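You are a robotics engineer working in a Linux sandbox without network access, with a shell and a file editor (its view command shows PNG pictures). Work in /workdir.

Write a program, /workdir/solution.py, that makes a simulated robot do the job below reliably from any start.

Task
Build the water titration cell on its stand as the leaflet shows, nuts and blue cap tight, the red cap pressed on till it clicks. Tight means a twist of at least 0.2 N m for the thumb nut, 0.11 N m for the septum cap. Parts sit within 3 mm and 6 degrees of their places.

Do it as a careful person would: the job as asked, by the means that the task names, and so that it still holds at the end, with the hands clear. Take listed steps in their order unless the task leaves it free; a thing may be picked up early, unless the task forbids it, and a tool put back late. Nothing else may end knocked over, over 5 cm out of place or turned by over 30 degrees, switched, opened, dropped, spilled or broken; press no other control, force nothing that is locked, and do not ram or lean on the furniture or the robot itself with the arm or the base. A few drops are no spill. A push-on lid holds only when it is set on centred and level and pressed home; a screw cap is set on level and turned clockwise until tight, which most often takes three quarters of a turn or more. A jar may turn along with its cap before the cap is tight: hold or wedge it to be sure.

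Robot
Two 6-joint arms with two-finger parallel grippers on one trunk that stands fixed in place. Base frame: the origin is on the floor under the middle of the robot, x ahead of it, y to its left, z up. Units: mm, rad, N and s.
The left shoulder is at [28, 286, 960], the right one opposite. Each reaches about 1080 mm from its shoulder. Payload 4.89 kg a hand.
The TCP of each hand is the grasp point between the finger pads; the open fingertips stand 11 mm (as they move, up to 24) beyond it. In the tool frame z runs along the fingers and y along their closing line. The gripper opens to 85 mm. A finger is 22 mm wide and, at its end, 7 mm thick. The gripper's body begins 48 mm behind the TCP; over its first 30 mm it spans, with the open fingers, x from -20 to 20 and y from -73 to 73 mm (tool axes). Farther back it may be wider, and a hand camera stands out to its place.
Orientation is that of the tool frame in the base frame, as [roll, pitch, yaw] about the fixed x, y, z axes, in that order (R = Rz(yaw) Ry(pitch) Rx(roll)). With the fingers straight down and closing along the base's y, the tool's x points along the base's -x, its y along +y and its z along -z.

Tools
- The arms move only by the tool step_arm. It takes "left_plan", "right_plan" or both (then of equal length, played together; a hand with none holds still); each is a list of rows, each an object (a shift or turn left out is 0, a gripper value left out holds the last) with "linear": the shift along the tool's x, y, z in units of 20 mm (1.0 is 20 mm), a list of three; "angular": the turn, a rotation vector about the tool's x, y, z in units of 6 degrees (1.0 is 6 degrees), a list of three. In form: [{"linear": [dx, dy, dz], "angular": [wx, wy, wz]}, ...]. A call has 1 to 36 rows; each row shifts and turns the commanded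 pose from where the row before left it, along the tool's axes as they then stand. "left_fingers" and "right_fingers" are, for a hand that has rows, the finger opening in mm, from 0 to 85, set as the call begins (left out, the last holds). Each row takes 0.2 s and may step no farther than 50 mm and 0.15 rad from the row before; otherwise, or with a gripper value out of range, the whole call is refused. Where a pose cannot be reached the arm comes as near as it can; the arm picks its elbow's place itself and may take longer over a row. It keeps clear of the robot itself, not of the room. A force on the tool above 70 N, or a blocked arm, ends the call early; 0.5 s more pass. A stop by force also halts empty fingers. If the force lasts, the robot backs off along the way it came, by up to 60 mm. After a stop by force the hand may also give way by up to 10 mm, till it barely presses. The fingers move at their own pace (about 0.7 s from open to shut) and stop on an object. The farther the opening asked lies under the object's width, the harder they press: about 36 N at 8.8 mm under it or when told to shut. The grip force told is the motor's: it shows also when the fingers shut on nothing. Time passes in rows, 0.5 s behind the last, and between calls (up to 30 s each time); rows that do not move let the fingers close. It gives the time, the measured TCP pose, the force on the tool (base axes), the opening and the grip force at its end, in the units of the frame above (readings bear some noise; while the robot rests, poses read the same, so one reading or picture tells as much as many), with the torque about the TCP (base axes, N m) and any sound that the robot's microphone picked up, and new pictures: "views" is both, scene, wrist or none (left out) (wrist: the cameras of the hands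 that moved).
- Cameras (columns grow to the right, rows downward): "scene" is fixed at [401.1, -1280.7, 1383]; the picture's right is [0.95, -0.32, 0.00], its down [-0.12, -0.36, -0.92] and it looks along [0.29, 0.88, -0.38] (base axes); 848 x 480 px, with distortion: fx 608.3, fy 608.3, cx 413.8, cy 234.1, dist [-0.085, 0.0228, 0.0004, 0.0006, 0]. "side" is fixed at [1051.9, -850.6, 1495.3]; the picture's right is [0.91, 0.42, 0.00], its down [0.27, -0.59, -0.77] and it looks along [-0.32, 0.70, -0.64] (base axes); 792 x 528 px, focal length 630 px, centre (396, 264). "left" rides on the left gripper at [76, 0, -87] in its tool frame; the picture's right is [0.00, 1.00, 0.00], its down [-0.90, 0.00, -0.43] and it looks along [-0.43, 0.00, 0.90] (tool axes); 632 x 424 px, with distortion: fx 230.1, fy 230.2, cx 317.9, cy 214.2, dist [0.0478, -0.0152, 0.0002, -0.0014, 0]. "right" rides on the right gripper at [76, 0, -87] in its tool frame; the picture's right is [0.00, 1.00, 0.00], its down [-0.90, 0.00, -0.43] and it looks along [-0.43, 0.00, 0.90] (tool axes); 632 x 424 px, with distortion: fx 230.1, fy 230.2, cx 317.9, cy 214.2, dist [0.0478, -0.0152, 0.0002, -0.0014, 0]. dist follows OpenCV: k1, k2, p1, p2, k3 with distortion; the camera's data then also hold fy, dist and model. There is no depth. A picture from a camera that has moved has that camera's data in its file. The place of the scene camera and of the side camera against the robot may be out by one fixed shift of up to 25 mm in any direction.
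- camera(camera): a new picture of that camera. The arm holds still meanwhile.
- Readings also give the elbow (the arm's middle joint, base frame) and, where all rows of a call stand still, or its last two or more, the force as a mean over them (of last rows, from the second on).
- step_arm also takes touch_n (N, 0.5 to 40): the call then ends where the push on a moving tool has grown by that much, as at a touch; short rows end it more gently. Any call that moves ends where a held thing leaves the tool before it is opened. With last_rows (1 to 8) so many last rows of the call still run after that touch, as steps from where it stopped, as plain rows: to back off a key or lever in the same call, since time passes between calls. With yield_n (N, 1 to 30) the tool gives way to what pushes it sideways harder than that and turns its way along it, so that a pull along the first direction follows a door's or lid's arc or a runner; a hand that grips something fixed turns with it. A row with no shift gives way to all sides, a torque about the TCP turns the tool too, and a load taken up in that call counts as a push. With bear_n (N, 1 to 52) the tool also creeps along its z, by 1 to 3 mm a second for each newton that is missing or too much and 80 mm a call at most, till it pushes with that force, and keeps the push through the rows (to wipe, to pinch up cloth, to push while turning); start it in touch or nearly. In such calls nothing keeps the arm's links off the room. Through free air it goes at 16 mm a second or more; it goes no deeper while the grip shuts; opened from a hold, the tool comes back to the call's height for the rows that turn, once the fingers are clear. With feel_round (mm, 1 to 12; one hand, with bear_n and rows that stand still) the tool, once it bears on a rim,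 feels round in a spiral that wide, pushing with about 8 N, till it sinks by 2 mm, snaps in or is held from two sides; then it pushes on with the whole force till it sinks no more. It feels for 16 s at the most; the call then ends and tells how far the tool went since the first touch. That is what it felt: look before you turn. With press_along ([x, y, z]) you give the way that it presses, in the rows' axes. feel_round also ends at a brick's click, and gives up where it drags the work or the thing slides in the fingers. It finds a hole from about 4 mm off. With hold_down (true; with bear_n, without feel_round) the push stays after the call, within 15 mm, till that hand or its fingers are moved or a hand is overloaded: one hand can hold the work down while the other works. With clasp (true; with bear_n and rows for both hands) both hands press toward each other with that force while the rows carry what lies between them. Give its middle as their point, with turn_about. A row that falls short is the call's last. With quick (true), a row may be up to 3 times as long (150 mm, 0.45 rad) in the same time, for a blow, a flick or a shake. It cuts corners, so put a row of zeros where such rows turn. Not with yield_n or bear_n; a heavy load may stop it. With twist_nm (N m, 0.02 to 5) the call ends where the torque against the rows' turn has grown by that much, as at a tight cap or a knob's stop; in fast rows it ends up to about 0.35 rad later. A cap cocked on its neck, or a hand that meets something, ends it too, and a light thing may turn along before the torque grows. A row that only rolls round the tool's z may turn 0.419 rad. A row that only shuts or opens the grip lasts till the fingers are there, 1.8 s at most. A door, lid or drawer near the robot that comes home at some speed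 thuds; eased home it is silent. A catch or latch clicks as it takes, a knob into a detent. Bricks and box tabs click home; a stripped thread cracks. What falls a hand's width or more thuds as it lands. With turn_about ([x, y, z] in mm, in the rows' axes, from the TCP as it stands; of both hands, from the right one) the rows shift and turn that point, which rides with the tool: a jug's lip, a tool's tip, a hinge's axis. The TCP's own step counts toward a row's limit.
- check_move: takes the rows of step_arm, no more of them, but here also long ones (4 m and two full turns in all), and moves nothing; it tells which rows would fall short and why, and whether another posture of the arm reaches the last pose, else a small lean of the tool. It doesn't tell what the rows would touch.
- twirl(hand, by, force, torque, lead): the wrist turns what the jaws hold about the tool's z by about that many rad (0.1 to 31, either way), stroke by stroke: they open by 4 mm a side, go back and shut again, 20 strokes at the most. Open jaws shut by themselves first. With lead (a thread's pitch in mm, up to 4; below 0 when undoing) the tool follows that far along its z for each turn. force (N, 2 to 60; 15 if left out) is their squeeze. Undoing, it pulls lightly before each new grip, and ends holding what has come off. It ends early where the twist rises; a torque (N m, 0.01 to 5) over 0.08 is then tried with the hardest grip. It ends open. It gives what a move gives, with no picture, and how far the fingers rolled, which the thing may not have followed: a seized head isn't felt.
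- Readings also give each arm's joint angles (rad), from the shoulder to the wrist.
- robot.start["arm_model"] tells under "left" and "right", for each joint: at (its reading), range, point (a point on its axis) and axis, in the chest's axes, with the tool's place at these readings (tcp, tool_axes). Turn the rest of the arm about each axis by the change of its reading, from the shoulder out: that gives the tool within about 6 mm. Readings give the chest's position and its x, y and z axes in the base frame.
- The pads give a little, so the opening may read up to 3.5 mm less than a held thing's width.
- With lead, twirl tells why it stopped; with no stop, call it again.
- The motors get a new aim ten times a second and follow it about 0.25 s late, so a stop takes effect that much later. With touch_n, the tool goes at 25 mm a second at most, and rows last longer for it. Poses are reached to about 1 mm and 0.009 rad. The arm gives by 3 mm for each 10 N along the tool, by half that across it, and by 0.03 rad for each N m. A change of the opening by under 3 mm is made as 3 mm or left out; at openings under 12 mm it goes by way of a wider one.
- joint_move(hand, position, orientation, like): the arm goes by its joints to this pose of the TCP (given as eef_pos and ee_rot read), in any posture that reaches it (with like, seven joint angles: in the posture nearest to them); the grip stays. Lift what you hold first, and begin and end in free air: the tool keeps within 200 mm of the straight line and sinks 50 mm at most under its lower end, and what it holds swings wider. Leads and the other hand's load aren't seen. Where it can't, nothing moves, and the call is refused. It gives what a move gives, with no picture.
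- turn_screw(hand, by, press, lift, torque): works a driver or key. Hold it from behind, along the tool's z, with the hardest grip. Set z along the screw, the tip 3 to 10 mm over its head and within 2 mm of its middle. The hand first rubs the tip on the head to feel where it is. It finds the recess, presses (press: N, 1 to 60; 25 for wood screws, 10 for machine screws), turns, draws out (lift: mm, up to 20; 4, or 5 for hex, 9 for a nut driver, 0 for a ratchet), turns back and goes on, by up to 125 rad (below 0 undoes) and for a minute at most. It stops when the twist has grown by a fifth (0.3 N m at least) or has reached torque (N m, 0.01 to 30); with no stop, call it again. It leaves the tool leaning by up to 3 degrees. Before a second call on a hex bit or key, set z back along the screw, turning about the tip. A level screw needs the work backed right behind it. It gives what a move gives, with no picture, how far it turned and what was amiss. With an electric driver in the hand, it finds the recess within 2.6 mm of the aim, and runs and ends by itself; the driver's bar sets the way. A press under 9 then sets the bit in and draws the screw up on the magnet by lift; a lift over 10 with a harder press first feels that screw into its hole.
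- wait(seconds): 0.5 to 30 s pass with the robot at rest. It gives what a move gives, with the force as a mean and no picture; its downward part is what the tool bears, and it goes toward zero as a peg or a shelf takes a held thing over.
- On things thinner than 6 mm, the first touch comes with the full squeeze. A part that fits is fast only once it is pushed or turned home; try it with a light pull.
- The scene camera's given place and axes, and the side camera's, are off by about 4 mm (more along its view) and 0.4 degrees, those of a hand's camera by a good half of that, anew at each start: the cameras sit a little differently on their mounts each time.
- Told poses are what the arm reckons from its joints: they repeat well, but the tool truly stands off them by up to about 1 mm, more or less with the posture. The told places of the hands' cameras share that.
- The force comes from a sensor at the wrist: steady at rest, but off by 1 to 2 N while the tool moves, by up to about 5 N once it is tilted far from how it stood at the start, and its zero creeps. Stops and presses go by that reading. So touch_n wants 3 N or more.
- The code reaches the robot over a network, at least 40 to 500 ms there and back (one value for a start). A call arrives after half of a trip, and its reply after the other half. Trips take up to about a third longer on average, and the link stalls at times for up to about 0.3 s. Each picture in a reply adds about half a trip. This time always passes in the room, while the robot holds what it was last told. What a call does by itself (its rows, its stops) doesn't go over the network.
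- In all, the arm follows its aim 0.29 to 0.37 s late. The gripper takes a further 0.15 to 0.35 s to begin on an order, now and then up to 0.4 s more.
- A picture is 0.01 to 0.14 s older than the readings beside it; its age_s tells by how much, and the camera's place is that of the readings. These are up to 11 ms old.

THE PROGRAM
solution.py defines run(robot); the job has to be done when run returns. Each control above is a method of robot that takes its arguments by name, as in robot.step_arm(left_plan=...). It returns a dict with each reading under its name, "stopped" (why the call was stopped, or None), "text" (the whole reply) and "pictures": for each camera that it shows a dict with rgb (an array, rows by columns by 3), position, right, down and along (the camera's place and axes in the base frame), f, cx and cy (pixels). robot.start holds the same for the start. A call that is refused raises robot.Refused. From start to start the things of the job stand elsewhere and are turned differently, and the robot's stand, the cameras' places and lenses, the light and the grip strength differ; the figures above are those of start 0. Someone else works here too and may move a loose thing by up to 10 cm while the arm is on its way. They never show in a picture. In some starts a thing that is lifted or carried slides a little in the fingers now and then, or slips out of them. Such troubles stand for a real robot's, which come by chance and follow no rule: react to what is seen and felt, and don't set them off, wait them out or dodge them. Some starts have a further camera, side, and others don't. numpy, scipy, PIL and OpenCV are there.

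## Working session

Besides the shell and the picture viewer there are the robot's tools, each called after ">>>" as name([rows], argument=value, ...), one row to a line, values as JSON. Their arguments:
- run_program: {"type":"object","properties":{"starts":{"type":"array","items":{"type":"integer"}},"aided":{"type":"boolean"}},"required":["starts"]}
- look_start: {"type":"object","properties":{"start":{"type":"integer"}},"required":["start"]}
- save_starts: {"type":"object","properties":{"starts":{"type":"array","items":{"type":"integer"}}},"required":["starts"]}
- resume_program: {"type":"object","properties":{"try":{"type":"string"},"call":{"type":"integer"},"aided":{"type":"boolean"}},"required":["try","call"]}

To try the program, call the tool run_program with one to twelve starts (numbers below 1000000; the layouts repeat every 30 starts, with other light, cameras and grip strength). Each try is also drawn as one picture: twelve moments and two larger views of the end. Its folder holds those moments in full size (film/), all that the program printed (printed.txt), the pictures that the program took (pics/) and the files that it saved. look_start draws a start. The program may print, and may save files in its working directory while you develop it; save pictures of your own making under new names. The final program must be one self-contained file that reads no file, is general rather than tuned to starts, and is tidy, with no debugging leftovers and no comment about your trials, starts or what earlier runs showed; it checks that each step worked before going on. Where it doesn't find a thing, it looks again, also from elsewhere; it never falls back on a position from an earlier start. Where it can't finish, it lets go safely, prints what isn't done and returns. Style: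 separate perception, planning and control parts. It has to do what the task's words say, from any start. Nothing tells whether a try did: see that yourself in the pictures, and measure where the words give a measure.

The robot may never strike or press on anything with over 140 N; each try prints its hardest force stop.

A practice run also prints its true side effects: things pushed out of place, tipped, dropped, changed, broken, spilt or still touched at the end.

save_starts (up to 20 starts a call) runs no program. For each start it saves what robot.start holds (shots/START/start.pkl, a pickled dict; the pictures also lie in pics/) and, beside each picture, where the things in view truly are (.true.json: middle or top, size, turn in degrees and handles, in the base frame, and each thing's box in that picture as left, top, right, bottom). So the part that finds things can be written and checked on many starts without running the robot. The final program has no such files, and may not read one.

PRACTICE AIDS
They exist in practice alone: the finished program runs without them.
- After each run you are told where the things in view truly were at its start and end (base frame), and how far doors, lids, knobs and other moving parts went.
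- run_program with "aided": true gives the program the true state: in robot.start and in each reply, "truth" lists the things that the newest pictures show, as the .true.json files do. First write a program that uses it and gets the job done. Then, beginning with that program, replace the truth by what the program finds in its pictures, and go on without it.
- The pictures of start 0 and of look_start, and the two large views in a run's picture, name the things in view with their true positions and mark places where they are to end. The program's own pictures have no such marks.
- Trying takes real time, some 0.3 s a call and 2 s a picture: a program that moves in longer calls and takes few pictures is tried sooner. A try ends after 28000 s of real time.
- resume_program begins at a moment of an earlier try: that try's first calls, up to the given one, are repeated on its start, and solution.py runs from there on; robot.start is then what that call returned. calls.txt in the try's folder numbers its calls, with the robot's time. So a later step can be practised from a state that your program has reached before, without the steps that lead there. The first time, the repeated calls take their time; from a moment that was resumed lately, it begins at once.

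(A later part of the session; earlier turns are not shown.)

```bash
cd /workdir/w && cat src/20_view.py src/25_find.py
```

```text
# ======================================================================================================
# Perception
# ======================================================================================================

# Hue (degrees), its spread and the least chroma of each colour, against the bench as the neutral one.
HUES = {'red': (34, 11, 0.3), 'orange': (50, 10, 0.4), 'pink': (24, 14, 0.17), 'yellow': (75, 14, 0.28),
        'green': (163, 25, 0.2), 'blue': (-117, 18, 0.27), 'purple': (-51, 22, 0.14), 'tan': (58, 14, 0.2)}


def ramp(x, low, high):
    return np.clip((x - low) / (high - low), 0, 1)


def camera_pose(picture):
    axes = np.column_stack([picture[k] for k in ('right', 'down', 'along')])
    return pose(picture['position'], Rotation.from_matrix(axes).as_matrix())


class Camera:
    """What is learned about a camera: the correction of its told pose, and the bench's colour in it."""

    def __init__(self):
        self.mount = np.eye(4)
        self.neutral = None


class View:
    """One picture, less the parts that the boxes in `masked` cover."""

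    def __init__(self, picture, camera, masked=()):
        self.told = camera_pose(picture)
        self.camera = camera
        self.focal = np.array([picture['f'], picture.get('fy', picture['f'])])
        self.centre = np.array([picture['cx'], picture['cy']])
        self.dist = np.array(picture.get('dist', np.zeros(5)), float)
        raw = picture['rgb'].astype(np.float32)
        grain = 1.5 * np.median(np.abs(raw - cv2.blur(raw, (3, 3))))
        self.rgb = cv2.GaussianBlur(raw, (0, 0), 0.7 + 0.08 * min(grain, 6))
        self.floor = 1.5 + 0.25 * grain
        self.slant = slant_field(self.rgb, self.floor)
        self.free = self.uncovered(masked)
        if camera.neutral is None:
            camera.neutral = np.median(self.rgb[self.free > 0], axis=0)
        self.tints = {}

    def uncovered(self, boxes):
        free = np.zeros(self.rgb.shape[:2], np.uint8)
        free[4:-4, 4:-4] = 1
        for corners in boxes:
            outline = cv2.convexHull(np.round(self.project(corners)).astype(np.int32))
            cv2.fillConvexPoly(free, outline, 0)
            cv2.polylines(free, [outline], True, 0, 3)
        return free

    def tint(self, colour):
        """How much each pixel has this colour (0 to 1). Black and white are judged against their surroundings."""
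        if colour not in self.tints:
            r, g, b = np.log((self.rgb + 8) / (self.camera.neutral + 8)).transpose(2, 0, 1)
            hue = (r - g) / 2 ** 0.5 + 1j * (r + g - 2 * b) / 6 ** 0.5
            if colour in HUES:
                angle, spread, chroma = HUES[colour]
                off = np.angle(hue * np.exp(-1j * angle * DEG)) / (spread * DEG)
                tint = np.exp(-off ** 4) * ramp(np.abs(hue), 0.4 * chroma, chroma)
            else:
                light = self.rgb.mean(2)
                wide, close = (cv2.resize(cv2.medianBlur(light[::4, ::4].astype(np.uint8), size), light.shape[::-1])
                               for size in (29, 9))
                contrast = np.log((light + 8) / (8.0 + (np.minimum(wide, close) if colour == 'white' else wide)))
                low, high = {'black': (-0.1, -0.45), 'white': (0.1, 0.35), 'metal': (-0.5, -0.1)}[colour]
                tint = ramp(contrast, low, high) * ramp(np.abs(hue), 0.3, 0.2)
            self.tints[colour] = tint.astype(np.float32)
        return self.tints[colour]

    @property
    def frame(self):
        return self.told @ self.camera.mount

    @property
    def eye(self):
        return self.frame[:3, 3]

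    def project(self, points):
        frame = self.frame
        p = (points - frame[:3, 3]) @ frame[:3, :3]
        depth = np.maximum(p[..., 2], 1e-2)
        x, y = np.clip(p[..., 0] / depth, -4, 4), np.clip(p[..., 1] / depth, -4, 4)
        k1, k2, p1, p2, k3 = self.dist
        r2 = np.minimum(x * x + y * y, 3.0)
        gain = 1 + r2 * (k1 + r2 * (k2 + r2 * k3))
        return np.stack([x * gain + 2 * p1 * x * y + p2 * (r2 + 2 * x * x),
                         y * gain + p1 * (r2 + 2 * y * y) + 2 * p2 * x * y], -1) * self.focal + self.centre

    @staticmethod
    def read(image, pixels, how=cv2.INTER_LINEAR):
        grid = pixels.astype(np.float32).reshape(len(pixels), -1, 2)
        return cv2.remap(image, grid, None, how).reshape(pixels.shape[:-1] + image.shape[2:])

    def shows(self, pixels):
        return self.read(self.free, pixels, cv2.INTER_NEAREST) > 0

    def edges(self, shape, T, others=(), spacing=3.0):
        """The edges of a shape at T that face this camera: their points and their normals in the picture."""
        eye = self.eye
        step = spacing * np.linalg.norm(eye - T[:3, 3]) / self.focal[0]
        points, tangents = shape.edges(apply(inverse(T), eye), step)
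        points, tangents = apply(T, points), tangents @ T[:3, :3].T
        seen = self.unhidden(points, others) & (np.abs((unit(points - eye) * tangents).sum(1)) < 0.93)
        points, tangents = points[seen], tangents[seen]
        along = unit(self.project(points + 0.1 * tangents) - self.project(points))
        return points, np.column_stack([-along[:, 1], along[:, 0]])

    def unhidden(self, points, others):
        """Which points none of the `others` (shapes with poses) hides."""
        eye, seen = self.eye, np.ones(len(points), bool)
        sight = unit(points - eye)
        for shape, T in others:
            to_it = apply(T, shape.middle) - eye
            near = seen & (to_it @ to_it - (sight @ to_it) ** 2 < shape.extent ** 2)
            if near.any():
                back = inverse(T)
                seen[near] = ~shape.hides(apply(back, points[near]), apply(back, eye))
        return seen

    def agreement(self, pixels, normals):
        """1 where the picture has an edge with this normal, 0 where it has none, -1 where one crosses."""
        slant = self.read(self.slant, pixels)
        nx, ny = normals[..., 0], normals[..., 1]
        return slant[..., 0] * (nx * nx - ny * ny) + slant[..., 1] * 2 * nx * ny

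    def nearest_edges(self, pixels, normals, reach):
        """How far along each normal the likeliest edge lies (px), and how clear it is (0 to 1)."""
        steps = np.arange(-reach - 1, reach + 1.01, 0.5)
        line = pixels[:, None] + normals[:, None] * steps[:, None]
        colours = self.read(self.rgb, line, cv2.INTER_CUBIC)
        slope = np.linalg.norm(colours[:, 2:] - colours[:, :-2], axis=2)
        before, here, after, steps = slope[:, :-2], slope[:, 1:-1], slope[:, 2:], steps[2:-2]
        fits = np.maximum(self.agreement(line[:, 2:-2], normals[:, None]), 0) * self.shows(line[:, 2:-2])
        merit = (here > before) * (here >= after) * fits * np.sqrt(here) * np.exp(-(steps / reach) ** 2)
        best = np.arange(len(pixels)), merit.argmax(1)
        a, b, c = before[best], here[best], after[best]
        offset = steps[best[1]] + 0.25 * np.clip((a - c) / (a - 2 * b + c - 1e-6), -2, 2)
        return offset, (merit[best] > 0) * fits[best] * np.minimum(b / (6 * self.floor), 1)


class HandView(View):
    """A picture from a hand's camera, less the parts that the hand covers."""

    def __init__(self, picture, camera, tool, opening):
        self.tool, self.opening = tool, opening
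        self.boxes = apply(tool, hand_corners(opening)[:12])
        super().__init__(picture, camera, self.boxes)

    def with_fingers(self):
        """The same picture with the fingertips left in, and their frame."""
        view = copy.copy(self)
        view.free = self.uncovered(self.boxes[4:])
        return view, self.tool @ pose(axes=rot_x(np.pi / 2))


def slant_field(rgb, floor):
    """The direction of the colour gradient as a doubled angle, fading where it is weaker than `floor`."""
    gx, gy = (cv2.Sobel(rgb, cv2.CV_32F, *order, scale=0.125) for order in ((1, 0), (0, 1)))
    xx, yy, xy = (gx * gx).sum(2), (gy * gy).sum(2), (gx * gy).sum(2)
    return np.dstack([xx - yy, 2 * xy]) / (xx + yy + np.float32(3 * floor ** 2))[..., None]


def edge_match(shape, T, views, shifts=None, others=()):
    """Mean agreement of the pictures with a shape's edges, at T or at each of several shifts from it."""
    moves = np.zeros((1, 3)) if shifts is None else shifts
    total, count = np.zeros(len(moves)), np.zeros(len(moves))
    for view in views:
        points, normals = view.edges(shape, T, others)
        if len(points):
            pixels = view.project(points + moves[:, None])
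            shown = view.shows(pixels)
            total += (view.agreement(pixels, normals) * shown).sum(1)
            count += shown.sum(1)
    match = total / (count + 8)
    return match[0] if shifts is None else match


ON_BENCH = (5, 5, 0, 0, 0, 0)
FLAT = (5, 5, 0, 0, 0, 0.1)
FREE = (4, 4, 4, 0.1, 0.1, 0.1)
MOUNT_DOUBT = np.array([2.5, 2.5, 2.5, 0.005, 0.005, 0.005])


def twist(step):
    return pose(step[:3], Rotation.from_rotvec(step[3:]).as_matrix())


def untwist(T):
    return np.r_[T[:3, 3], Rotation.from_matrix(T[:3, :3]).as_rotvec()]


def edge_equations(view, shape, T, reach, others):
    """Each edge point, the gradient of its picture position along its normal, its offset and its weight."""
    points, normals = view.edges(shape, T, others)
    pixels = view.project(points)
    shown = view.shows(pixels) if len(points) else np.zeros(0, bool)
    if not shown.any():
        return None
    points, normals, pixels = points[shown], normals[shown], pixels[shown]
    offset, weight = view.nearest_edges(pixels, normals, reach)
    gradient = ((view.project(points[:, None] + 0.1 * np.eye(3)) - pixels[:, None]) * normals[:, None]).sum(2) / 0.1
    return points, gradient, offset, weight


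def fit(items, reaches=(5, 3, 2, 1.5), others=(), camera=None, axes=np.eye(3)):
    """Moves shapes till their edges lie on those in the pictures, and returns their poses.

    An item is a shape, a first pose, its views and the doubt about its shifts and turns along `axes` (0: fixed).
    If a camera is given, its mount is corrected along with them.
    """
    poses = [item[1] for item in items]
    doubt = np.concatenate([item[3] for item in items] + [MOUNT_DOUBT * bool(camera)]).astype(float)
    moved = np.zeros(len(doubt))
    for reach in reaches:
        rows, offsets, weights = [], [], []
        for k, (shape, _, views, _) in enumerate(items):
            middle = apply(poses[k], shape.middle)
            for view in views:
                found = edge_equations(view, shape, poses[k], reach, others)
                if found is None:
                    continue
                points, gradient, offset, weight = found
                block = np.zeros((len(points), len(doubt)))
                block[:, 6 * k:6 * k + 6] = np.hstack([gradient @ axes, np.cross(points - middle, gradient) @ axes])
                if view.camera is camera:
                    own = view.frame[:3, :3]
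                    block[:, -6:] = -np.hstack([gradient @ own, np.cross(points - view.eye, gradient) @ own])
                rows.append(block * doubt), offsets.append(offset), weights.append(weight)
        if not rows:
            break
        rows, offsets, weights = np.vstack(rows), np.concatenate(offsets), np.concatenate(weights)
        if camera:
            moved[-6:] = untwist(camera.mount) / MOUNT_DOUBT
        step = np.zeros(len(doubt))
        for _ in range(6):
            weighted = rows * (weights / (1 + ((offsets - rows @ step) / (0.3 * reach)) ** 2) ** 2)[:, None]
            step = np.linalg.solve(weighted.T @ rows + np.eye(len(doubt)), weighted.T @ offsets - moved)
        moved += step
        step = (step * doubt).reshape(-1, 6)
        for k, item in enumerate(items):
            spin = Rotation.from_rotvec(axes @ step[k, 3:]).as_matrix()
            poses[k] = shifted(turned(poses[k], spin, apply(poses[k], item[0].middle)), axes @ step[k, :3])
        if camera:
            camera.mount = camera.mount @ twist(step[-1])
    return poses


def refine(shape, T, views, doubt, **options):
    return fit([(shape, T, views, doubt)], **options)[0]


def colour_match(shape, T, views, others=()):
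    """How much of a shape's painted surface has its colour in the pictures."""
    total, count = 0.0, 0.0
    points = apply(T, shape.paint)
    for view in views:
        pixels = view.project(points)
        seen = view.shows(pixels) & view.unhidden(points, [(shape, T), *others])
        weight = 1 / np.linalg.norm(view.eye - T[:3, 3]) ** 2
        total += weight * view.read(view.tint(shape.colour), pixels)[seen].sum()
        count += weight * seen.sum()
    return total / count if count else 0.0


def likeness(shape, T, views, others=()):
    """How much the pictures look like this shape at T (0 to 1)."""
    match = edge_match(shape, T, views, others=others)
    return match * min(1.0, 0.1 + 1.5 * colour_match(shape, T, views, others)) if shape.colour else match


class Chart:
    """A level grid round a frame's origin, on which pictures are laid out as if seen from straight above."""

    def __init__(self, frame, low, high, cell):
        self.frame, self.low, self.cell = frame, low, cell
        x, y = np.meshgrid(np.arange(low[0], high[0], cell), np.arange(low[1], high[1], cell))
        self.points = apply(frame, np.dstack([x, y, 0 * x]))
        self.points[..., 2] = BENCH

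    def vacant(self, others):
        """0 under and close by the `others`, 1 elsewhere."""
        vacant = np.ones(self.points.shape[:2], np.uint8)
        for shape, T in others:
            cells = (apply(inverse(self.frame) @ T, shape.cloud)[:, :2] - self.low) / self.cell
            cv2.fillConvexPoly(vacant, cv2.convexHull(np.round(cells).astype(np.int32)), 0)
        return cv2.erode(vacant, None)

    def blobs(self, views, colour, height, radius):
        """How much of a disc round each grid point, `height` above the bench, has this colour."""
        total, count = 0, 0
        for view in views:
            pixels = view.project(self.points + UP * height)
            weight = view.shows(pixels) * np.float32(300 / np.linalg.norm(self.points - view.eye, axis=2)) ** 3
            total, count = total + view.read(view.tint(colour), pixels) * weight, count + weight
        mean = total / (count + 0.05)
        inside, around = (cv2.GaussianBlur(mean, (0, 0), k * radius / self.cell) for k in (0.5, 1.5))
        return inside - 0.7 * around

    def outlines(self, views, points, tangents, yaws):
        """The best agreement of a level outline with the pictures at each grid point, and its yaw."""
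        slant, count = 0, 0
        for view in views:
            pixels = view.project(self.points + UP * points[:, 2].mean())
            weight = cv2.erode(np.float32(view.shows(pixels)), None)
            weight *= np.float32(300 / np.linalg.norm(self.points - view.eye, axis=2)) ** 2
            slant = slant + slant_field(view.read(view.rgb, pixels), view.floor) * weight[..., None]
            count = count + weight
        slant = slant / (count[..., None] + 0.3 * np.median(count[count > 0]) if count.any() else 1)
        n = int(np.linalg.norm(points[:, :2], axis=1).max() / self.cell) + 2
        scores = []
        for yaw in yaws:
            axes = self.frame[:3, :3].T @ rot_z(yaw)
            (x, y, _), (tx, ty, _) = np.round(axes @ points.T / self.cell).astype(int) + n, axes @ tangents.T
            mask = np.zeros((2, 2 * n + 1, 2 * n + 1), np.float32)
            np.add.at(mask, (0, y, x), ty * ty - tx * tx)
            np.add.at(mask, (1, y, x), -2 * tx * ty)
            scores.append(sum(cv2.filter2D(slant[..., k], -1, mask[k] / len(x), borderType=cv2.BORDER_CONSTANT)
                              for k in (0, 1)))
        return np.max(scores, 0), np.asarray(yaws)[np.argmax(scores, 0)]

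    def peaks(self, score, count, least):
        """The grid indices of the highest peaks."""
        top = (score == maximum_filter(score, int(12 / self.cell) * 2 + 1)) & (score > max(least, 0.35 * score.max()))
        return [tuple(k) for k in np.argwhere(top)[np.argsort(-score[top])[:count]]]


def level_shifts(reach, step):
    line = np.arange(-reach, reach + step / 2, step)
    return np.array(list(itertools.product(line, line, [0.0])))


def best_of(shape, poses, views, shifts, others=()):
    """The best match among these poses, each tried at all the shifts."""
    matches = np.array([edge_match(shape, T, views, shifts, others) for T in poses])
    k, j = np.unravel_index(matches.argmax(), matches.shape)
    return matches[k, j], shifted(poses[k], shifts[j])


# Where a thing is searched by an outline rather than by its colour: the outline's level and the grid's cell.
OUTLINES = {'stand': (38, 2.5), 'holder': (30, 3), 'cover': (10, 3), 'cell': (77, 2), 'seal ring': (8, 2), 'nut': (15, 1.5)}
IN_HOLDER = {'septum': 24, 'drain': 4, 'indicator': 4}
LYING = (5, 5, 0.1, 0.05, 0.05, 0.25)
LEANING = (5, 5, 0, 0.04, 0.04, 0)


def is_round(kind):
    return kind not in ('stand', 'leaflet', 'holder', 'cover')


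def is_lying(T):
    return abs(T[2, 2]) < 0.7


def resting_doubt(thing):
    """The doubt about the pose of a thing that rests on the bench or in the holder."""
    if is_lying(thing.pose):
        return LYING
    return LEANING if thing.kind in ('drain', 'indicator') else ON_BENCH if is_round(thing.kind) else FLAT


def on_bench(shape, axes):
    """The pose in which a shape with these axes touches the bench, with its middle above the origin."""
    return pose(-axes @ shape.middle * (1, 1, 0) + UP * (BENCH - (shape.cloud @ axes[2]).min()), axes)


def lying_tilt(kind):
    return {'stopper': 78, 'bush': 82, 'generator': 87, 'drain': 87, 'indicator': 88}.get(kind, 90) * DEG


def postures(kind):
    """The ways in which a part may rest: for each, its poses at the origin and the doubt about them."""
    shape = SHAPES[kind]
    if kind in IN_HOLDER:
        yield [pose(UP * (BENCH + IN_HOLDER[kind]))], ON_BENCH if kind == 'septum' else LEANING
    if kind not in CANNOT_STAND:
        yield [on_bench(shape, np.eye(3))], ON_BENCH
    if shape.height < 25:
        yield [on_bench(shape, rot_x(np.pi))], ON_BENCH
    yaws = np.arange(0, 360, 20 if shape.height < 50 else 8) * DEG
    yield [on_bench(shape, rot_z(yaw) @ rot_y(lying_tilt(kind))) for yaw in yaws], LYING


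def guesses_by_outline(kind, views, area, others):
    """Likely places of a thing in an area of the bench: for each, some poses to try and the doubt about them."""
    level, cell = OUTLINES[kind]
    chart = Chart(*area, cell)
    yaws = [0.0] if is_round(kind) or kind == 'stand' else np.arange(0, 360, 4) * DEG
    score, yaw = chart.outlines(views, *SHAPES[kind].outline(level), yaws)
    for k in chart.peaks(score * chart.vacant(others), 10 if kind == 'nut' else 4, 0.1):
        turns = {'stand': np.arange(-175, 0, 4) * DEG, 'holder': (yaw[k], yaw[k] + np.pi)}.get(kind, [yaw[k]])
        yield [pose(chart.points[k], rot_z(a)) for a in turns], ON_BENCH if is_round(kind) else FLAT
        if kind == 'nut':
            yield [pose(chart.points[k] + UP * level, rot_x(np.pi))], ON_BENCH


def guesses_by_colour(kind, views, area, others):
    shape, chart = SHAPES[kind], Chart(*area, 2.5)
    vacant = chart.vacant(others)
    for poses, doubt in postures(kind):
        spots = [apply(T, shape.paint.mean(0)) for T in poses]
        level = spots[0][2] - BENCH
        score = chart.blobs(views, shape.colour, level, shape.radius) * (1 if level > 30 and kind in IN_HOLDER else vacant)
        for k in chart.peaks(score, 5 if shape.colour in HUES else 14, 0.05):
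            yield [shifted(T, (chart.points[k] - spot) * (1, 1, 0)) for T, spot in zip(poses, spots)], doubt


def nearest_views(views, point, count=3):
    """The closest of the views that show a point."""
    showing = [view for view in views if view.shows(view.project(point + circle(6) * 12)).sum() > 3]
    return sorted(showing, key=lambda view: np.linalg.norm(view.eye - point))[:count]


def search(kind, views, area, others=()):
    """The poses of what looks like this thing in an area of the bench, the likeliest first, with their likeness."""
    shape, found = SHAPES[kind], []
    guesses = [*guesses_by_outline(kind, views, area, others)] if kind in OUTLINES else []
    guesses += [*guesses_by_colour(kind, views, area, others)] if shape.radius < 20 else []
    for poses, doubt in guesses:
        near = nearest_views(views, apply(poses[0], shape.middle), 4)
        if near:
            T = best_of(shape, poses, near, level_shifts(4.5, 1.5))[1]
            T = refine(shape, T, near, doubt, reaches=(3, 2, 1.5), others=others)
            found.append((likeness(shape, T, near, others), T))
    return sorted(found, key=lambda item: -item[0])


def find_leaflet(views, stand):
    """The leaflet leans behind the stand."""
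    shape, axes = SHAPES['leaflet'], stand[:3, :3]
    poses = [stand @ pose((0, 220, 0), rot_z(yaw * DEG) @ rot_x(64 * DEG)) for yaw in range(-14, 15, 2)]
    views = nearest_views(views, apply(stand, (0, 200, 0)), 4)
    T = best_of(shape, poses, views, np.outer(np.arange(-60, 61, 2), axes[:, 1]))[1]
    T = best_of(shape, [T], views, np.outer(np.arange(-160, 161, 2), T[:3, 0]))[1]
    return refine(shape, T, views, FLAT)


def calibrate_by_pads(view):
    """Corrects a hand camera's mount by where the finger pads appear. Returns the pads as an item to fit."""
    pads, (view, frame) = pad_shape(view.opening), view.with_fingers()
    shifts = np.array(list(itertools.product(np.arange(-9, 9.1, 0.75), repeat=3)))[::2]
    shift = best_of(pads, [frame], [view], shifts)[1][:3, 3] - frame[:3, 3]
    view.camera.mount = view.camera.mount @ pose(-shift @ view.frame[:3, :3])
    item = (pads, frame, [view], np.zeros(6))
    fit([item], (3, 2, 1.5), camera=view.camera)
    return item


def find_in_hand(shape, T, view):
    """The pose of a held, upright part that is expected at T. It may have slid or swung.

    One picture hardly tells how far off a small part is, so that is only believed on strong evidence.
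    """
    view, frame = view.with_fingers()
    fingers = [(pad_shape(view.opening, 13), frame)]
    axes = np.column_stack([unit(np.cross(view.tool[:3, 1], UP)), view.tool[:3, 1], UP])
    pivot = apply(view.tool, (0, 0, finger_tip(view.opening) - 6))
    wide, lean = shape.radius > 30, 0.03 * (shape.extent > 30)
    swings = [turned(T, turn(axes[:, 1], a * DEG), pivot) for a in range(-15, 16, 3)]
    swings += [turned(T, rot_z(a * DEG), pivot) for a in range(-16, 17, 2) if wide]
    slides = np.array([axes @ (x, 0, z) for x in range(-8, 9) for z in range(-10, 3)])
    doubt = (1, 0.5, 1 * wide, lean, lean, lean)
    tries = [refine(shape, start, [view], doubt, others=fingers, axes=axes, reaches=(4, 2.5, 1.5, 1.5))
             for start in (T, best_of(shape, swings, [view], slides, fingers)[1])]
    scores = [likeness(shape, P, [view], fingers) for P in tries]
    log('   in hand', [((apply(P, shape.middle) - apply(T, shape.middle)) @ axes).round(1) for P in tries], [(untwist(P @ inverse(T))[3:] @ axes / DEG).round(1) for P in tries], np.round(scores, 2))
    log_truth(shape, T, axes)
    return tries[int(scores[1] > scores[0] + (0.06 if wide else 0.2))]


def find_place(scene, step, view):
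    """A step's place, measured first by the stand or the cover and then by what the part goes on."""
    base = scene['cover'] if scene['cover'].fitted else scene.stand
    marks = [(base.shape, base.pose, FLAT, scene.others(base))]
    if step.host == 'stud':
        marks.append((SHAPES['stud'], scene.stand.pose @ pose((*step.place[:2, 3], 110)), ON_BENCH, scene.others(scene.stand)))
    elif step.host not in (base.kind, 'cell'):
        host = scene[step.host]
        marks.append((host.shape, host.pose, ON_BENCH, scene.others(host)))
    correction = np.eye(4)
    for (shape, T, doubt, others), reaches in zip(marks, ((5, 3, 2, 1.5), (3, 2, 1.5))):
        found = refine(shape, correction @ T, [view], doubt, others=others, reaches=reaches)
        match = edge_match(shape, found, [view], others=others)
        if match > 0.25:
            correction = found @ inverse(T)
        log('   mark', ((correction @ scene.stand.pose @ step.place)[:2, 3] - (scene.stand.pose @ step.place)[:2, 3]), round(heading(found @ inverse(T)) / DEG, 2), round(match, 2))
    return correction @ scene.place_of(step)


def find_at(scene, part, place, view):
    """The pose of a part that was let go at a place, and its likeness. The stirrer may have rolled,
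    and the seal ring may ride on the cell's lip.
    """
    shape, others = part.shape, scene.others(part)
    starts, reach, doubt = [[place]], 4.5, resting_doubt(part)
    if part.kind == 'stirrer':
        starts, reach, doubt = [[turned(place, rot_z(a * DEG), apply(place, shape.middle)) for a in range(0, 180, 15)]], 18, FLAT
    elif part.kind == 'seal ring':
        starts, doubt = [[shifted(place, UP * z)] for z in (0, 2, 4)], FREE
    shifts = level_shifts(reach, 1.5)
    tries = [best_of(shape, poses, [view], shifts[np.linalg.norm(shifts, axis=1) <= reach], others)[1] for poses in starts]
    tries = [refine(shape, T, [view], doubt, others=others, reaches=(3, 2, 1.5, 1.5)) for T in tries]
    return max(((T, likeness(shape, T, [view], others)) for T in tries), key=lambda found: found[1])


class Thing:
    def __init__(self, kind, T=None):
        self.kind, self.shape, self.pose = kind, SHAPES[kind], T
        self.sure, self.fitted = False, False
        self.in_hand, self.taken = None, None  # while it is held: its pose in the tool frame, and the transfer

    @property
    def middle(self):
        return apply(self.pose, self.shape.middle)

    @property
    def cloud(self):
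        return apply(self.pose, self.shape.cloud)


class Scene:
    """Where everything is thought to be. The parts are listed in the order in which they are told apart."""

    WORK_AREA = ((-570, -243), (570, 270))
    BACK_ROW = Slab.box(-650, 650, 295, 420, 0, 260).surface(20)

    def __init__(self):
        self.stand, self.leaflet, self.holder = Thing('stand'), Thing('leaflet'), Thing('holder')
        self.parts = [Thing(kind) for kind in (
            'cover', 'cell', 'seal ring', 'generator', 'blue cap', 'red cap', 'indicator', 'drain', 'septum',
            'stopper', 'drying tube', 'nut', 'nut', 'bush', 'stirrer')]

    def __getitem__(self, kind):
        return next(thing for thing in self.things() if thing.kind == kind)

    def part_for(self, step):
        return next(part for part in self.parts if part.kind == step.kind and not part.fitted)

    def place_of(self, step):
        return self.stand.pose @ step.place

    def supports(self, part):
        """The things that hold a part above the bench."""
        if part.cloud[:, 2].min() < BENCH + 2:
            return []
        return [thing for thing in self.things(part) if cdist(thing.cloud, part.cloud).min() < 5]

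    def before(self, step):
        """The scene as it will be when this step is due."""
        scene = copy.copy(self)
        scene.parts = [copy.copy(part) for part in self.parts]
        for earlier in itertools.takewhile(lambda other: other is not step, STEPS[sum(part.fitted for part in self.parts):]):
            part = scene.part_for(earlier)
            part.pose, part.fitted = self.place_of(earlier), True
        return scene

    def things(self, *but):
        return [thing for thing in (self.stand, self.leaflet, self.holder, *self.parts)
                if thing.pose is not None and thing not in but]

    def others(self, *but):
        return [(thing.shape, thing.pose) for thing in self.things(*but)]

    def clouds(self, *but):
        return [thing.cloud for thing in self.things(*but)] + [apply(self.stand.pose, self.BACK_ROW)]

    def locate(self, thing, views, area=None, least=0.3):
        """Searches the views for a thing, and notes its pose if it is there."""
        found = search(thing.kind, views, area or (self.stand.pose, *self.WORK_AREA), self.others(thing))
        log('   locate', thing.kind, [(round(float(m), 2), T[:3, 3].round(), T[2, 2].round(1)) for m, T in found[:2]])
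        if found and found[0][0] > least:
            thing.pose, thing.sure = found[0][1], True
            return True
        return False

    def review(self, views):
        """Searches anew for the loose things that these views do not show where they were."""
        for thing in self.things(self.stand, self.leaflet):
            near = nearest_views(views, thing.middle)
            if len(near) > 1 and not thing.fitted and likeness(thing.shape, thing.pose, near, self.others(thing)) < 0.1:
                thing.sure = self.locate(thing, views, around(thing.middle, 140), 0.4)


def around(point, reach):
    """A square area of the bench."""
    return pose(point), (-reach, -reach), (reach, reach)
```

```bash
cd /workdir/w && cat src/30_kin.py src/35_grasp.py
```

```text
# ======================================================================================================
# Planning
# ======================================================================================================

SIDE = {'left': 1, 'right': -1}
UPPER_ARM, FOREARM, WRIST_SIDE, WRIST_OUT, TOOL = 425.0, 392.0, 134.0, 100.0, 242.0
STRETCH = 812.0
WRIST_RANGE = 2.95
DOWN = np.diag([-1.0, 1.0, -1.0])


def shoulder(hand):
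    return np.array([60.0, 420.0 * SIDE[hand], 960.0])


def flange(hand):
    return np.array([[-1, 0, 0], [0, 0, -SIDE[hand]], [0, -SIDE[hand], 0]])


def arm_plane(hand, T):
    """The arm's swing, the wrist's pitch and bend, and how far out and up the forearm has to reach."""
    wrist = T[:3, 3] - TOOL * T[:3, 2] - shoulder(hand)
    swing = np.arctan2(wrist[1], wrist[0]) + SIDE[hand] * np.arcsin(WRIST_SIDE / max(np.hypot(*wrist[:2]), 200))
    along, wrist = T[:3, 2] @ rot_z(swing), wrist @ rot_z(swing)
    pitch, bend = np.arctan2(-along[0], -along[2]), np.arccos(np.clip(-SIDE[hand] * along[1], -1, 1))
    return swing, pitch, bend, wrist[0] - WRIST_OUT * np.cos(pitch), wrist[2] + WRIST_OUT * np.sin(pitch)


def joints(hand, T, slack=0.0):
    """Swing, shoulder, elbow, pitch, bend and roll for a tool pose, or None if it is out of easy reach."""
    swing, pitch, bend, out, up = arm_plane(hand, T)
    span = np.hypot(out, up)
    rest = (rot_z(swing) @ rot_y(pitch) @ rot_x(SIDE[hand] * bend)).T @ T[:3, :3] @ flange(hand).T
    roll = np.arctan2(rest[0, 2], rest[0, 0])
    easy = (SIDE[hand] * swing > -1.0 - 0.03 * slack and span < STRETCH + slack and out > 230 - 20 * slack and abs(roll) < WRIST_RANGE + 0.03 * slack
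            and abs(bend - np.pi / 2) < 1.15 + 0.03 * slack and -1.75 - 0.03 * slack < pitch < 1.2 + 0.03 * slack)
    if not easy:
        return None
    elbow = np.arccos(min((span ** 2 - UPPER_ARM ** 2 - FOREARM ** 2) / (2 * UPPER_ARM * FOREARM), 1))
    lift = np.arctan2(out, up) - np.arctan2(FOREARM * np.sin(elbow), UPPER_ARM + FOREARM * np.cos(elbow))
    return np.array([swing, lift, elbow, pitch, bend, roll])


def skeleton(hand, q):
    """The elbow, the forearm's end and the two wrist joints."""
    swing, lift, elbow, pitch = q[:4]
    a = np.array([UPPER_ARM * np.sin(lift), 0, UPPER_ARM * np.cos(lift)])
    b = a + (FOREARM * np.sin(lift + elbow), 0, FOREARM * np.cos(lift + elbow))
    c = b - (0, SIDE[hand] * WRIST_SIDE, 0)
    d = c + (WRIST_OUT * np.cos(pitch), 0, -WRIST_OUT * np.sin(pitch))
    return shoulder(hand) + np.array([a, b, c, d]) @ rot_z(swing).T


def tool_pose(hand, q):
    axes = rot_z(q[0]) @ rot_y(q[3]) @ rot_x(SIDE[hand] * q[4]) @ rot_y(q[5]) @ flange(hand)
    return pose(skeleton(hand, q)[3] + TOOL * axes[:, 2], axes)


def arm_balls(hand, T):
    """Centres of balls, 62 mm in radius, that cover the forearm and the wrist."""
    q = joints(hand, T, slack=8)
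    if q is None:
        return T[None, :3, 3] - TOOL * T[:3, 2]
    bones = skeleton(hand, q)
    return np.vstack([np.linspace(a, b, n) for a, b, n in zip(bones, bones[1:], (8, 3, 3))])


def within_reach(hand, T):
    """T, drawn back toward the shoulder as far as the arm needs."""
    for _ in range(3):
        swing, _, _, out, up = arm_plane(hand, T)
        over = out - np.sqrt(max((STRETCH - 1) ** 2 - up ** 2, 0))
        T = shifted(T, -rot_z(swing)[:, 0] * max(over, 0))
    return T


def between(A, B, step, angle):
    """Poses on the straight way from A (left out) to B."""
    spin = Rotation.from_matrix(B[:3, :3] @ A[:3, :3].T).as_rotvec()
    n = max(1, int(np.ceil(max(np.linalg.norm(B[:3, 3] - A[:3, 3]) / step, np.linalg.norm(spin) / angle))))
    return [pose(A[:3, 3] + (B[:3, 3] - A[:3, 3]) * k / n, Rotation.from_rotvec(spin * k / n).as_matrix() @ A[:3, :3])
            for k in range(1, n + 1)]


def by_joints(hand, A, B):
    """Poses on the way from A (left out) to B on which all joints turn evenly, or None."""
    a, b = joints(hand, A, slack=4), joints(hand, B, slack=4)
    if a is None or b is None:
        return None
    fine = [tool_pose(hand, q) for q in np.linspace(a, b, 9)]
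    longest = max(max(np.linalg.norm(s[:3]) / 42, np.linalg.norm(s[3:]) / 0.13)
                  for s in (untwist(inverse(P) @ Q) for P, Q in zip(fine, fine[1:])))
    return [tool_pose(hand, q) for q in np.linspace(a, b, int(8 * longest) + 2)[1:-1]] + [B]


class Room:
    """What a hand must keep clear of: the bench, and a cloud of points for each thing."""

    def __init__(self, clouds):
        self.clouds = [(cloud, cloud.min(0), cloud.max(0)) for cloud in clouds]

    def hand_gap(self, T, opening, within=16.0):
        """The hand's distance from the things, as far as it is under `within`."""
        frames, halves = hand_boxes(opening)
        frames = T @ frames
        spans = np.einsum('kij,kj->ki', np.abs(frames[:, :3, :3]), halves) + within
        lows, highs = frames[:, :3, 3] - spans, frames[:, :3, 3] + spans
        gap = within
        for cloud, low, high in self.clouds:
            for j in np.flatnonzero(((lows < high) & (highs > low)).all(1)):
                beyond = np.abs((cloud - frames[j, :3, 3]) @ frames[j, :3, :3]) - halves[j]
                outside = np.maximum(beyond, 0)
                gap = min(gap, np.sqrt(np.einsum('ij,ij->i', outside, outside).min()))
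        return gap

    def gap_of_points(self, points, radius, within=16.0):
        """The distance of balls round these points from the things."""
        gap = within
        for cloud, low, high in self.clouds:
            near = points[((points > low - radius - gap) & (points < high + radius + gap)).all(1)]
            if len(near):
                gap = min(gap, cdist(near, cloud).min() - radius)
        return gap

    def arm_gap(self, hand, T):
        balls = arm_balls(hand, T)
        return min(self.gap_of_points(balls, 62), balls[:, 2].min() - 62 - BENCH)

    def gap(self, hand, T, opening, load=None):
        """The least distance of arm, hand and load (points in the tool frame) from the things."""
        gap = min(self.hand_gap(T, opening), self.arm_gap(hand, T))
        return gap if load is None else min(gap, self.gap_of_points(apply(T, load), 2))


def lowest(T, opening, load=None):
    """The height above the bench of the lowest point of hand and load."""
    points = hand_corners(opening).reshape(-1, 3)
    return apply(T, points if load is None else np.vstack([points, load]))[:, 2].min() - BENCH


def route(room, hand, start, goal, opening, load=None):
    """Poses that lead up from `start`, over everything and down to `goal`, or None."""
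    near = apart(start, goal) < 110 and np.linalg.norm(untwist(inverse(start) @ goal)[3:]) < 0.5
    ends = [min(room.gap(hand, T, opening, load) - 1.5, 12) for T in (start, goal)]
    heights = [lowest(T, opening, load) for T in (start, goal)]

    def rise(T, by):
        return [within_reach(hand, P) for P in between(T, shifted(T, UP * by), 20, 1)] if by > 1 else []

    def clear(poses, margin):
        return all(room.gap(hand, T, opening, load) >= margin for T in poses)

    for level in ([min(heights), max(heights)] if near else []) + list(range(125, 400, 30)):
        up, down = ([T] + rise(T, level - height) for T, height in zip((start, goal), heights))
        across = by_joints(hand, up[-1], down[-1])
        if across is None:
            continue
        across = [within_reach(hand, shifted(T, UP * max(0, level - lowest(T, opening, load))))
                  for T in across[:-1]] + across[-1:]
        dense = [T for A, B in zip([up[-1]] + across, across) for T in between(A, B, 22, 0.1)]
        if clear(dense, min(ends) if level < 125 else 12) and clear(up[1:], ends[0]) and clear(down[1:], ends[1]):
            return up[2:-1:2] + up[1:][-1:] + across + down[-3:0:-2] + down[:1] * (len(down) > 1)
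    return None


CAMERA = pose((76, 0, -87), np.array([[0, -0.9028, -0.4301], [1, 0, 0], [0, -0.4301, 0.9028]]))


def leaning(yaw, tilt):
    """Tool axes with level jaws: the fingers point down, and by `tilt` toward `yaw`, away from the camera."""
    return rot_z(yaw) @ rot_y(-tilt) @ DOWN


def bearing(hand, point):
    """The direction in which the arm reaches out to a point."""
    return arm_plane(hand, pose(point, DOWN))[0]


def resting(hand):
    return pose((400, 540 * SIDE[hand], 1100), leaning(0.6 * SIDE[hand], 0))


def resting_cloud(hand):
    """Points round a resting arm, which the other arm has to keep well away from."""
    T = resting(hand)
    centres = np.vstack([arm_balls(hand, T), apply(T, np.outer(np.arange(-200, 1, 50), UP))])
    return (centres[:, None] + 135 * unit(np.array(list(itertools.product((-1, 0, 1), repeat=3))))).reshape(-1, 3)


# A way to take a part from one pose to another. `hold` is the tool's pose in the part's frame, `width` the part's
# width between the pads and `opening` that of the jaws on the way down to it.
Transfer = collections.namedtuple('Transfer', 'cost hand hold source target width opening')
SPIN_STEP = 15 * DEG
LAYING_AIR = 6  # a part that is laid down may be let go this far above the bench


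def spins(kind, T):
    """The poses that put a part in the same place as T does, and whose y axis is level."""
    if not is_round(kind):
        return [T]
    if is_lying(T):
        y = unit(np.cross(UP, T[:3, 2]))
        return [pose(T[:3, 3], np.column_stack([np.cross(side * y, T[:3, 2]), side * y, T[:3, 2]])) for side in (1, -1)]
    return [T @ pose(axes=rot_z(a)) for a in np.arange(0, 2 * np.pi - 0.01, SPIN_STEP)]


def best_hold(grip, tilt, floors, seated):
    """The tool's pose on a part at this tilt from its axis, and the length of the contact.

    The fingertips stay above each floor (a normal and a level in the part's frame) and, if the part is to be
    seated, above the gripped stretch's lower end.
    """
    axes = leaning(0, tilt)
    x, z = np.meshgrid(np.arange(-grip.aside, grip.aside + 0.1, 1), np.arange(grip.low - 12, grip.high + 12, 0.5))
    tips = np.column_stack([x.ravel(), 0 * x.ravel(), z.ravel()])
    edge = tips[:, None] + np.linspace(-11, 11, 12)[:, None] * axes[:, 0]
    allowed = np.ones(len(tips), bool)
    for normal, level in floors:
        allowed &= (edge @ normal).min(1) >= level + 1.3
    if seated:
        allowed &= ((edge[..., 2] >= grip.low) | (np.abs(edge[..., 0]) > grip.ledge + 1)).all(1)
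    line = (np.outer(np.arange(grip.low + 0.25, grip.high, 0.5), UP) - tips[:, None]) @ axes
    inset = np.minimum(np.minimum(11 - np.abs(line[..., 0]), -line[..., 2]), 26 + line[..., 2])
    contact = 0.5 * ramp(inset, 0, 2.5).sum(1) * allowed
    merit = np.minimum(contact, 22) + 0.02 * np.clip(inset, 0, 8).sum(1) * allowed - 0.02 * np.abs(tips[:, 0])
    merit -= 0.01 * np.abs(tips[:, 2] - (grip.low + grip.high) / 2)
    k = merit.argmax()
    return pose(tips[k] - finger_tip(grip.width) * axes[:, 2], axes), contact[k]


def holds(kind, grip, source, target, seated):
    """The holds across a part that suit it at both ends of a transfer, each with its cost and width."""
    leans = [np.arctan2(-T[2, 0], T[2, 2]) for T in (source, target)]
    angles = leans[1] + np.radians([0, 8, -8, 15, -15, 22, -22, 30, -30, 38, -38, 45, -45, 52, -52])
    for angle, clear in itertools.product(angles, (0, 3.5) if grip.low < 4 else (0,)):
        tilts = [abs(np.angle(np.exp(1j * (angle - lean)))) / DEG for lean in leans]
        if max(tilts) > (31 if seated and kind not in CANNOT_STAND else 56):
            continue
        floors = [(T[2, :3], (SHAPES[kind].cloud @ T[2, :3]).min() + by)
                  for T, by in ((source, clear), (target, -LAYING_AIR * (is_lying(target) and not seated)))]
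        hold, contact = best_hold(grip, angle, floors, seated and kind != 'stirrer')
        if contact < 1.8:
            continue
        cost = (tilts[0] + (3 if seated else 1) * tilts[1]) / 30 + 6 / contact + 0.1 * clear
        if kind == 'cover':
            for yaw in (45, 135, 225, 315):
                yield cost, pose((*grip.at, 0), rot_z(yaw * DEG)) @ hold, grip.width
        else:
            for side in (1, -1)[:1 + (grip.at[1] > 0)]:
                yield cost, shifted(hold, (0, side * grip.at[1], 0)), grip.width


def end_holds(kind, source):
    """The holds on the two ends of a lying part."""
    shape = SHAPES[kind]
    width = np.ptp(shape.cloud @ source[:3, :3].T @ unit(source[:3, 2] * (1, 1, 0)))
    for tilt, aside in itertools.product((0, 15, -15), (0, 7, -7)) if width < 72 else ():
        axes = leaning(np.arctan2(source[1, 1], source[0, 1]), tilt * DEG)
        tip = apply(source, shape.middle + (0, aside, 0))
        tip[2] = BENCH + 1 + 11 * np.sin(abs(tilt) * DEG)
        hold = inverse(source) @ pose(tip - finger_tip(width) * axes[:, 2], axes)
        yield 2 + abs(tilt) / 15 + abs(aside) / 7, hold, width


def all_holds(kind, source, target, seated):
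    """A lying part that is only moved to another spot may also be held in a spare way."""
    yield from holds(kind, GRIPS[kind], source, target, seated)
    if not seated and is_lying(source) and source[2, 0] * target[2, 0] > 0.5:
        yield from end_holds(kind, source)
        if kind in SPARE_GRIPS:
            yield from holds(kind, SPARE_GRIPS[kind], source, target, seated)


class Site:
    """One end of a transfer: the poses that the part may have there, and what is around it.

    `supports` are the things that the fingertips come close to by design; `rise` is the straight way up from there.
    """

    def __init__(self, poses, obstacles, supports, rise, sweep=0):
        self.poses, self.room, self.supports = poses, Room(obstacles), Room(supports)
        self.rise, self.sweep = rise, sweep

    def cost(self, hand, T, opening):
        """What it costs to have the tool at T; infinite if it cannot get there."""
        q = joints(hand, T)
        if q is None or joints(hand, shifted(T, UP * self.rise)) is None or lowest(T, opening) < 0.6:
            return np.inf
        if apply(T, hand_corners(opening)[10:])[..., 2].min() < BENCH + 8 or self.room.arm_gap(hand, T) < 12:
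            return np.inf
        gap = 12.0
        for lift in (0, 12, 30, 55):
            raised = shifted(T, UP * lift)
            gap = min(gap, self.room.hand_gap(raised, opening, gap))
            if gap < 1.5 or self.supports.hand_gap(raised, opening, 2.0) < 0.3:
                return np.inf
        return 8 / gap + 0.25 * abs(q[5]) + 0.3 * (q[2] < 0.4)

    def best(self, hand, hold, opening):
        """The cheapest of the part's poses for this hold. A part to be screwed needs room for a stroke."""
        costs = np.array([self.cost(hand, T @ hold, opening) for T in self.poses])
        costs = np.max([np.roll(costs, k) for k in range(self.sweep + 1)], axis=0)
        return costs.min(), self.poses[costs.argmin()]


def plan_transfer(kind, source, target, hand_costs, seated):
    """The cheapest way to take a part from one site to the other, or None."""
    def postures_at(site):
        groups = {}
        for T in site.poses:
            groups.setdefault(round(np.arctan2(-T[2, 0], T[2, 2]) / (np.pi / 2)) % 4, []).append(T)
        for poses in groups.values():
            part = copy.copy(site)
            part.poses = poses
            yield part

    options = [(cost + hand_cost + (5 - margin) / 2, hand, hold, a, b, width, width + 2 * margin)
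               for a in postures_at(source) for b in postures_at(target)
               for cost, hold, width in all_holds(kind, a.poses[0], b.poses[0], seated)
               for hand, hand_cost in hand_costs.items() for margin in (5, 2.5)]
    best = Transfer(np.inf, *[None] * 6)
    for cost, hand, hold, a, b, width, opening in sorted(options, key=lambda option: option[0]):
        if cost + 1.4 >= best.cost:
            break
        there, start = a.best(hand, hold, opening)
        if cost + there + 0.7 < best.cost:
            here, end = b.best(hand, hold, width + 6)
            if cost + there + here < best.cost:
                best = Transfer(cost + there + here, hand, hold, start, end, width, opening)
    return best if best.hand else None


def other_hand(hand):
    return HANDS[1 - HANDS.index(hand)]


def pick_site(scene, part):
    supports = scene.supports(part)
    return Site(spins(part.kind, part.pose), scene.clouds(part, *supports), [thing.cloud for thing in supports],
                40 if supports else 12)


def hover_height(step):
    """How far above its place a part is held for aiming."""
    return 60 if step.kind == 'stirrer' else step.entry + 25


def nearest_spin(kind, place, T):
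    """The pose that puts a part in its place with the least turn from T."""
    if kind == 'stirrer' and place[:3, 2] @ T[:3, 2] < 0:
        place = turned(place, rot_z(np.pi), apply(place, SHAPES[kind].middle))
    if not is_round(kind):
        return place
    rest = place[:3, :3].T @ T[:3, :3]
    return place @ pose(axes=rot_z(np.arctan2(rest[1, 0] - rest[0, 1], rest[0, 0] + rest[1, 1])))


def seat_site(scene, step):
    """The site of a step's place."""
    place = shifted(scene.place_of(step), UP * step.drop)
    poses = spins(step.kind, place)
    if step.kind == 'stirrer':
        poses += spins(step.kind, turned(place, rot_z(np.pi), apply(place, SHAPES['stirrer'].middle)))
    supports = [part for part in scene.parts if part.fitted and part.kind in ('cover', step.host)]
    return Site(poses, scene.clouds(scene.part_for(step), *supports), [part.cloud for part in supports],
                hover_height(step), 6 if step.twist else 0)


def free_spots(scene, part, count=6):
    """Spots on the bench that have room around them and are easy to reach, the best first."""
    grid = apply(scene.stand.pose, [(x, y, 0) for x in range(-480, 481, 30) for y in range(-180, 121, 30)])
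    points = np.vstack([cloud[::4] for cloud in scene.clouds(part)])
    room = (cdist(grid[:, :2], points[:, :2]) - 0.5 * np.minimum(points[:, 2] - BENCH, 120)).min(1)
    reach = np.min([np.abs(np.linalg.norm((grid - shoulder(hand))[:, :2], axis=1) - 700) for hand in HANDS], 0)
    merit = np.minimum(room, 110) - 0.15 * reach - 0.07 * np.linalg.norm(grid - part.middle, axis=1)
    spots = []
    for spot in grid[np.argsort(-merit)]:
        if len(spots) < count and all(np.linalg.norm(spot - other) > 70 for other in spots):
            spots.append(spot * (1, 1, 0))
    return spots


def plan_fitting(scene, step, hand_costs):
    """A way to take a step's part straight to its place, or None."""
    return plan_transfer(step.kind, pick_site(scene, scene.part_for(step)), seat_site(scene, step), hand_costs, True)


def plan_staging(scene, part, step, hand_costs):
    """A way to stand a step's part on a free spot or else to lay it there, so that it can be taken on; or None."""
    kind, source, clouds, spots = part.kind, pick_site(scene, part), scene.clouds(part), free_spots(scene, part)

    def site(axes, spot):
        return Site(spins(kind, shifted(on_bench(part.shape, axes), spot)), clouds, [], 30)

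    def take_on(source, spot):
        if kind in CANNOT_STAND:
            return plan_transfer(kind, source, seat_site(scene, step), hand_costs, True)
        return plan_transfer(kind, source, site(np.eye(3), spot), hand_costs, False)

    for spot in spots if kind not in CANNOT_STAND else ():
        transfer = take_on(source, spot)
        if transfer:
            return transfer
    tilt = np.arccos(part.pose[2, 2]) if is_lying(part.pose) else np.pi / 2
    for yaw, spot, hand in itertools.product((180, 135, 225), spots, HANDS):
        axes = rot_z(bearing(hand, spot) + yaw * DEG) @ rot_y(tilt)
        transfer = plan_transfer(kind, source, site(axes, spot + UP * LAYING_AIR), hand_costs, False)
        if transfer and take_on(site(axes, spot), spot):
            return transfer
    return None


def plan_rolling(scene, part):
    """How to roll a lying part away from what it lies against: the hand, the pose in which its shut fingertips
    rest on the part, and their way from there. None if there is no room for that.
    """
    room, across = Room(scene.clouds(part)), unit(np.cross(UP, part.pose[:3, 2]))
    across = max((across, -across), key=lambda way: room.gap_of_points(part.cloud + 15 * way, 0, 40))
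    grip = GRIPS[part.kind]
    top = apply(part.pose, UP * (grip.low + grip.high) / 2) * (1, 1, 0) + UP * part.cloud[:, 2].max()
    site = Site([], scene.clouds(part), [], 30)
    for ahead, tilt, side, hand in itertools.product((-4, 0, 4), (0, 12, -12), (1, -1), HANDS):
        axes = leaning(np.arctan2(*(side * across)[1::-1]), 0)
        axes = axes @ rot_x(tilt * DEG)
        T = pose(top + ahead * across - axes[:, 2] * finger_tip(0), axes)
        if max(site.cost(hand, shifted(T, by * across), 0) for by in (0, 30)) < np.inf:
            return hand, T, 30 * across
    return None
```

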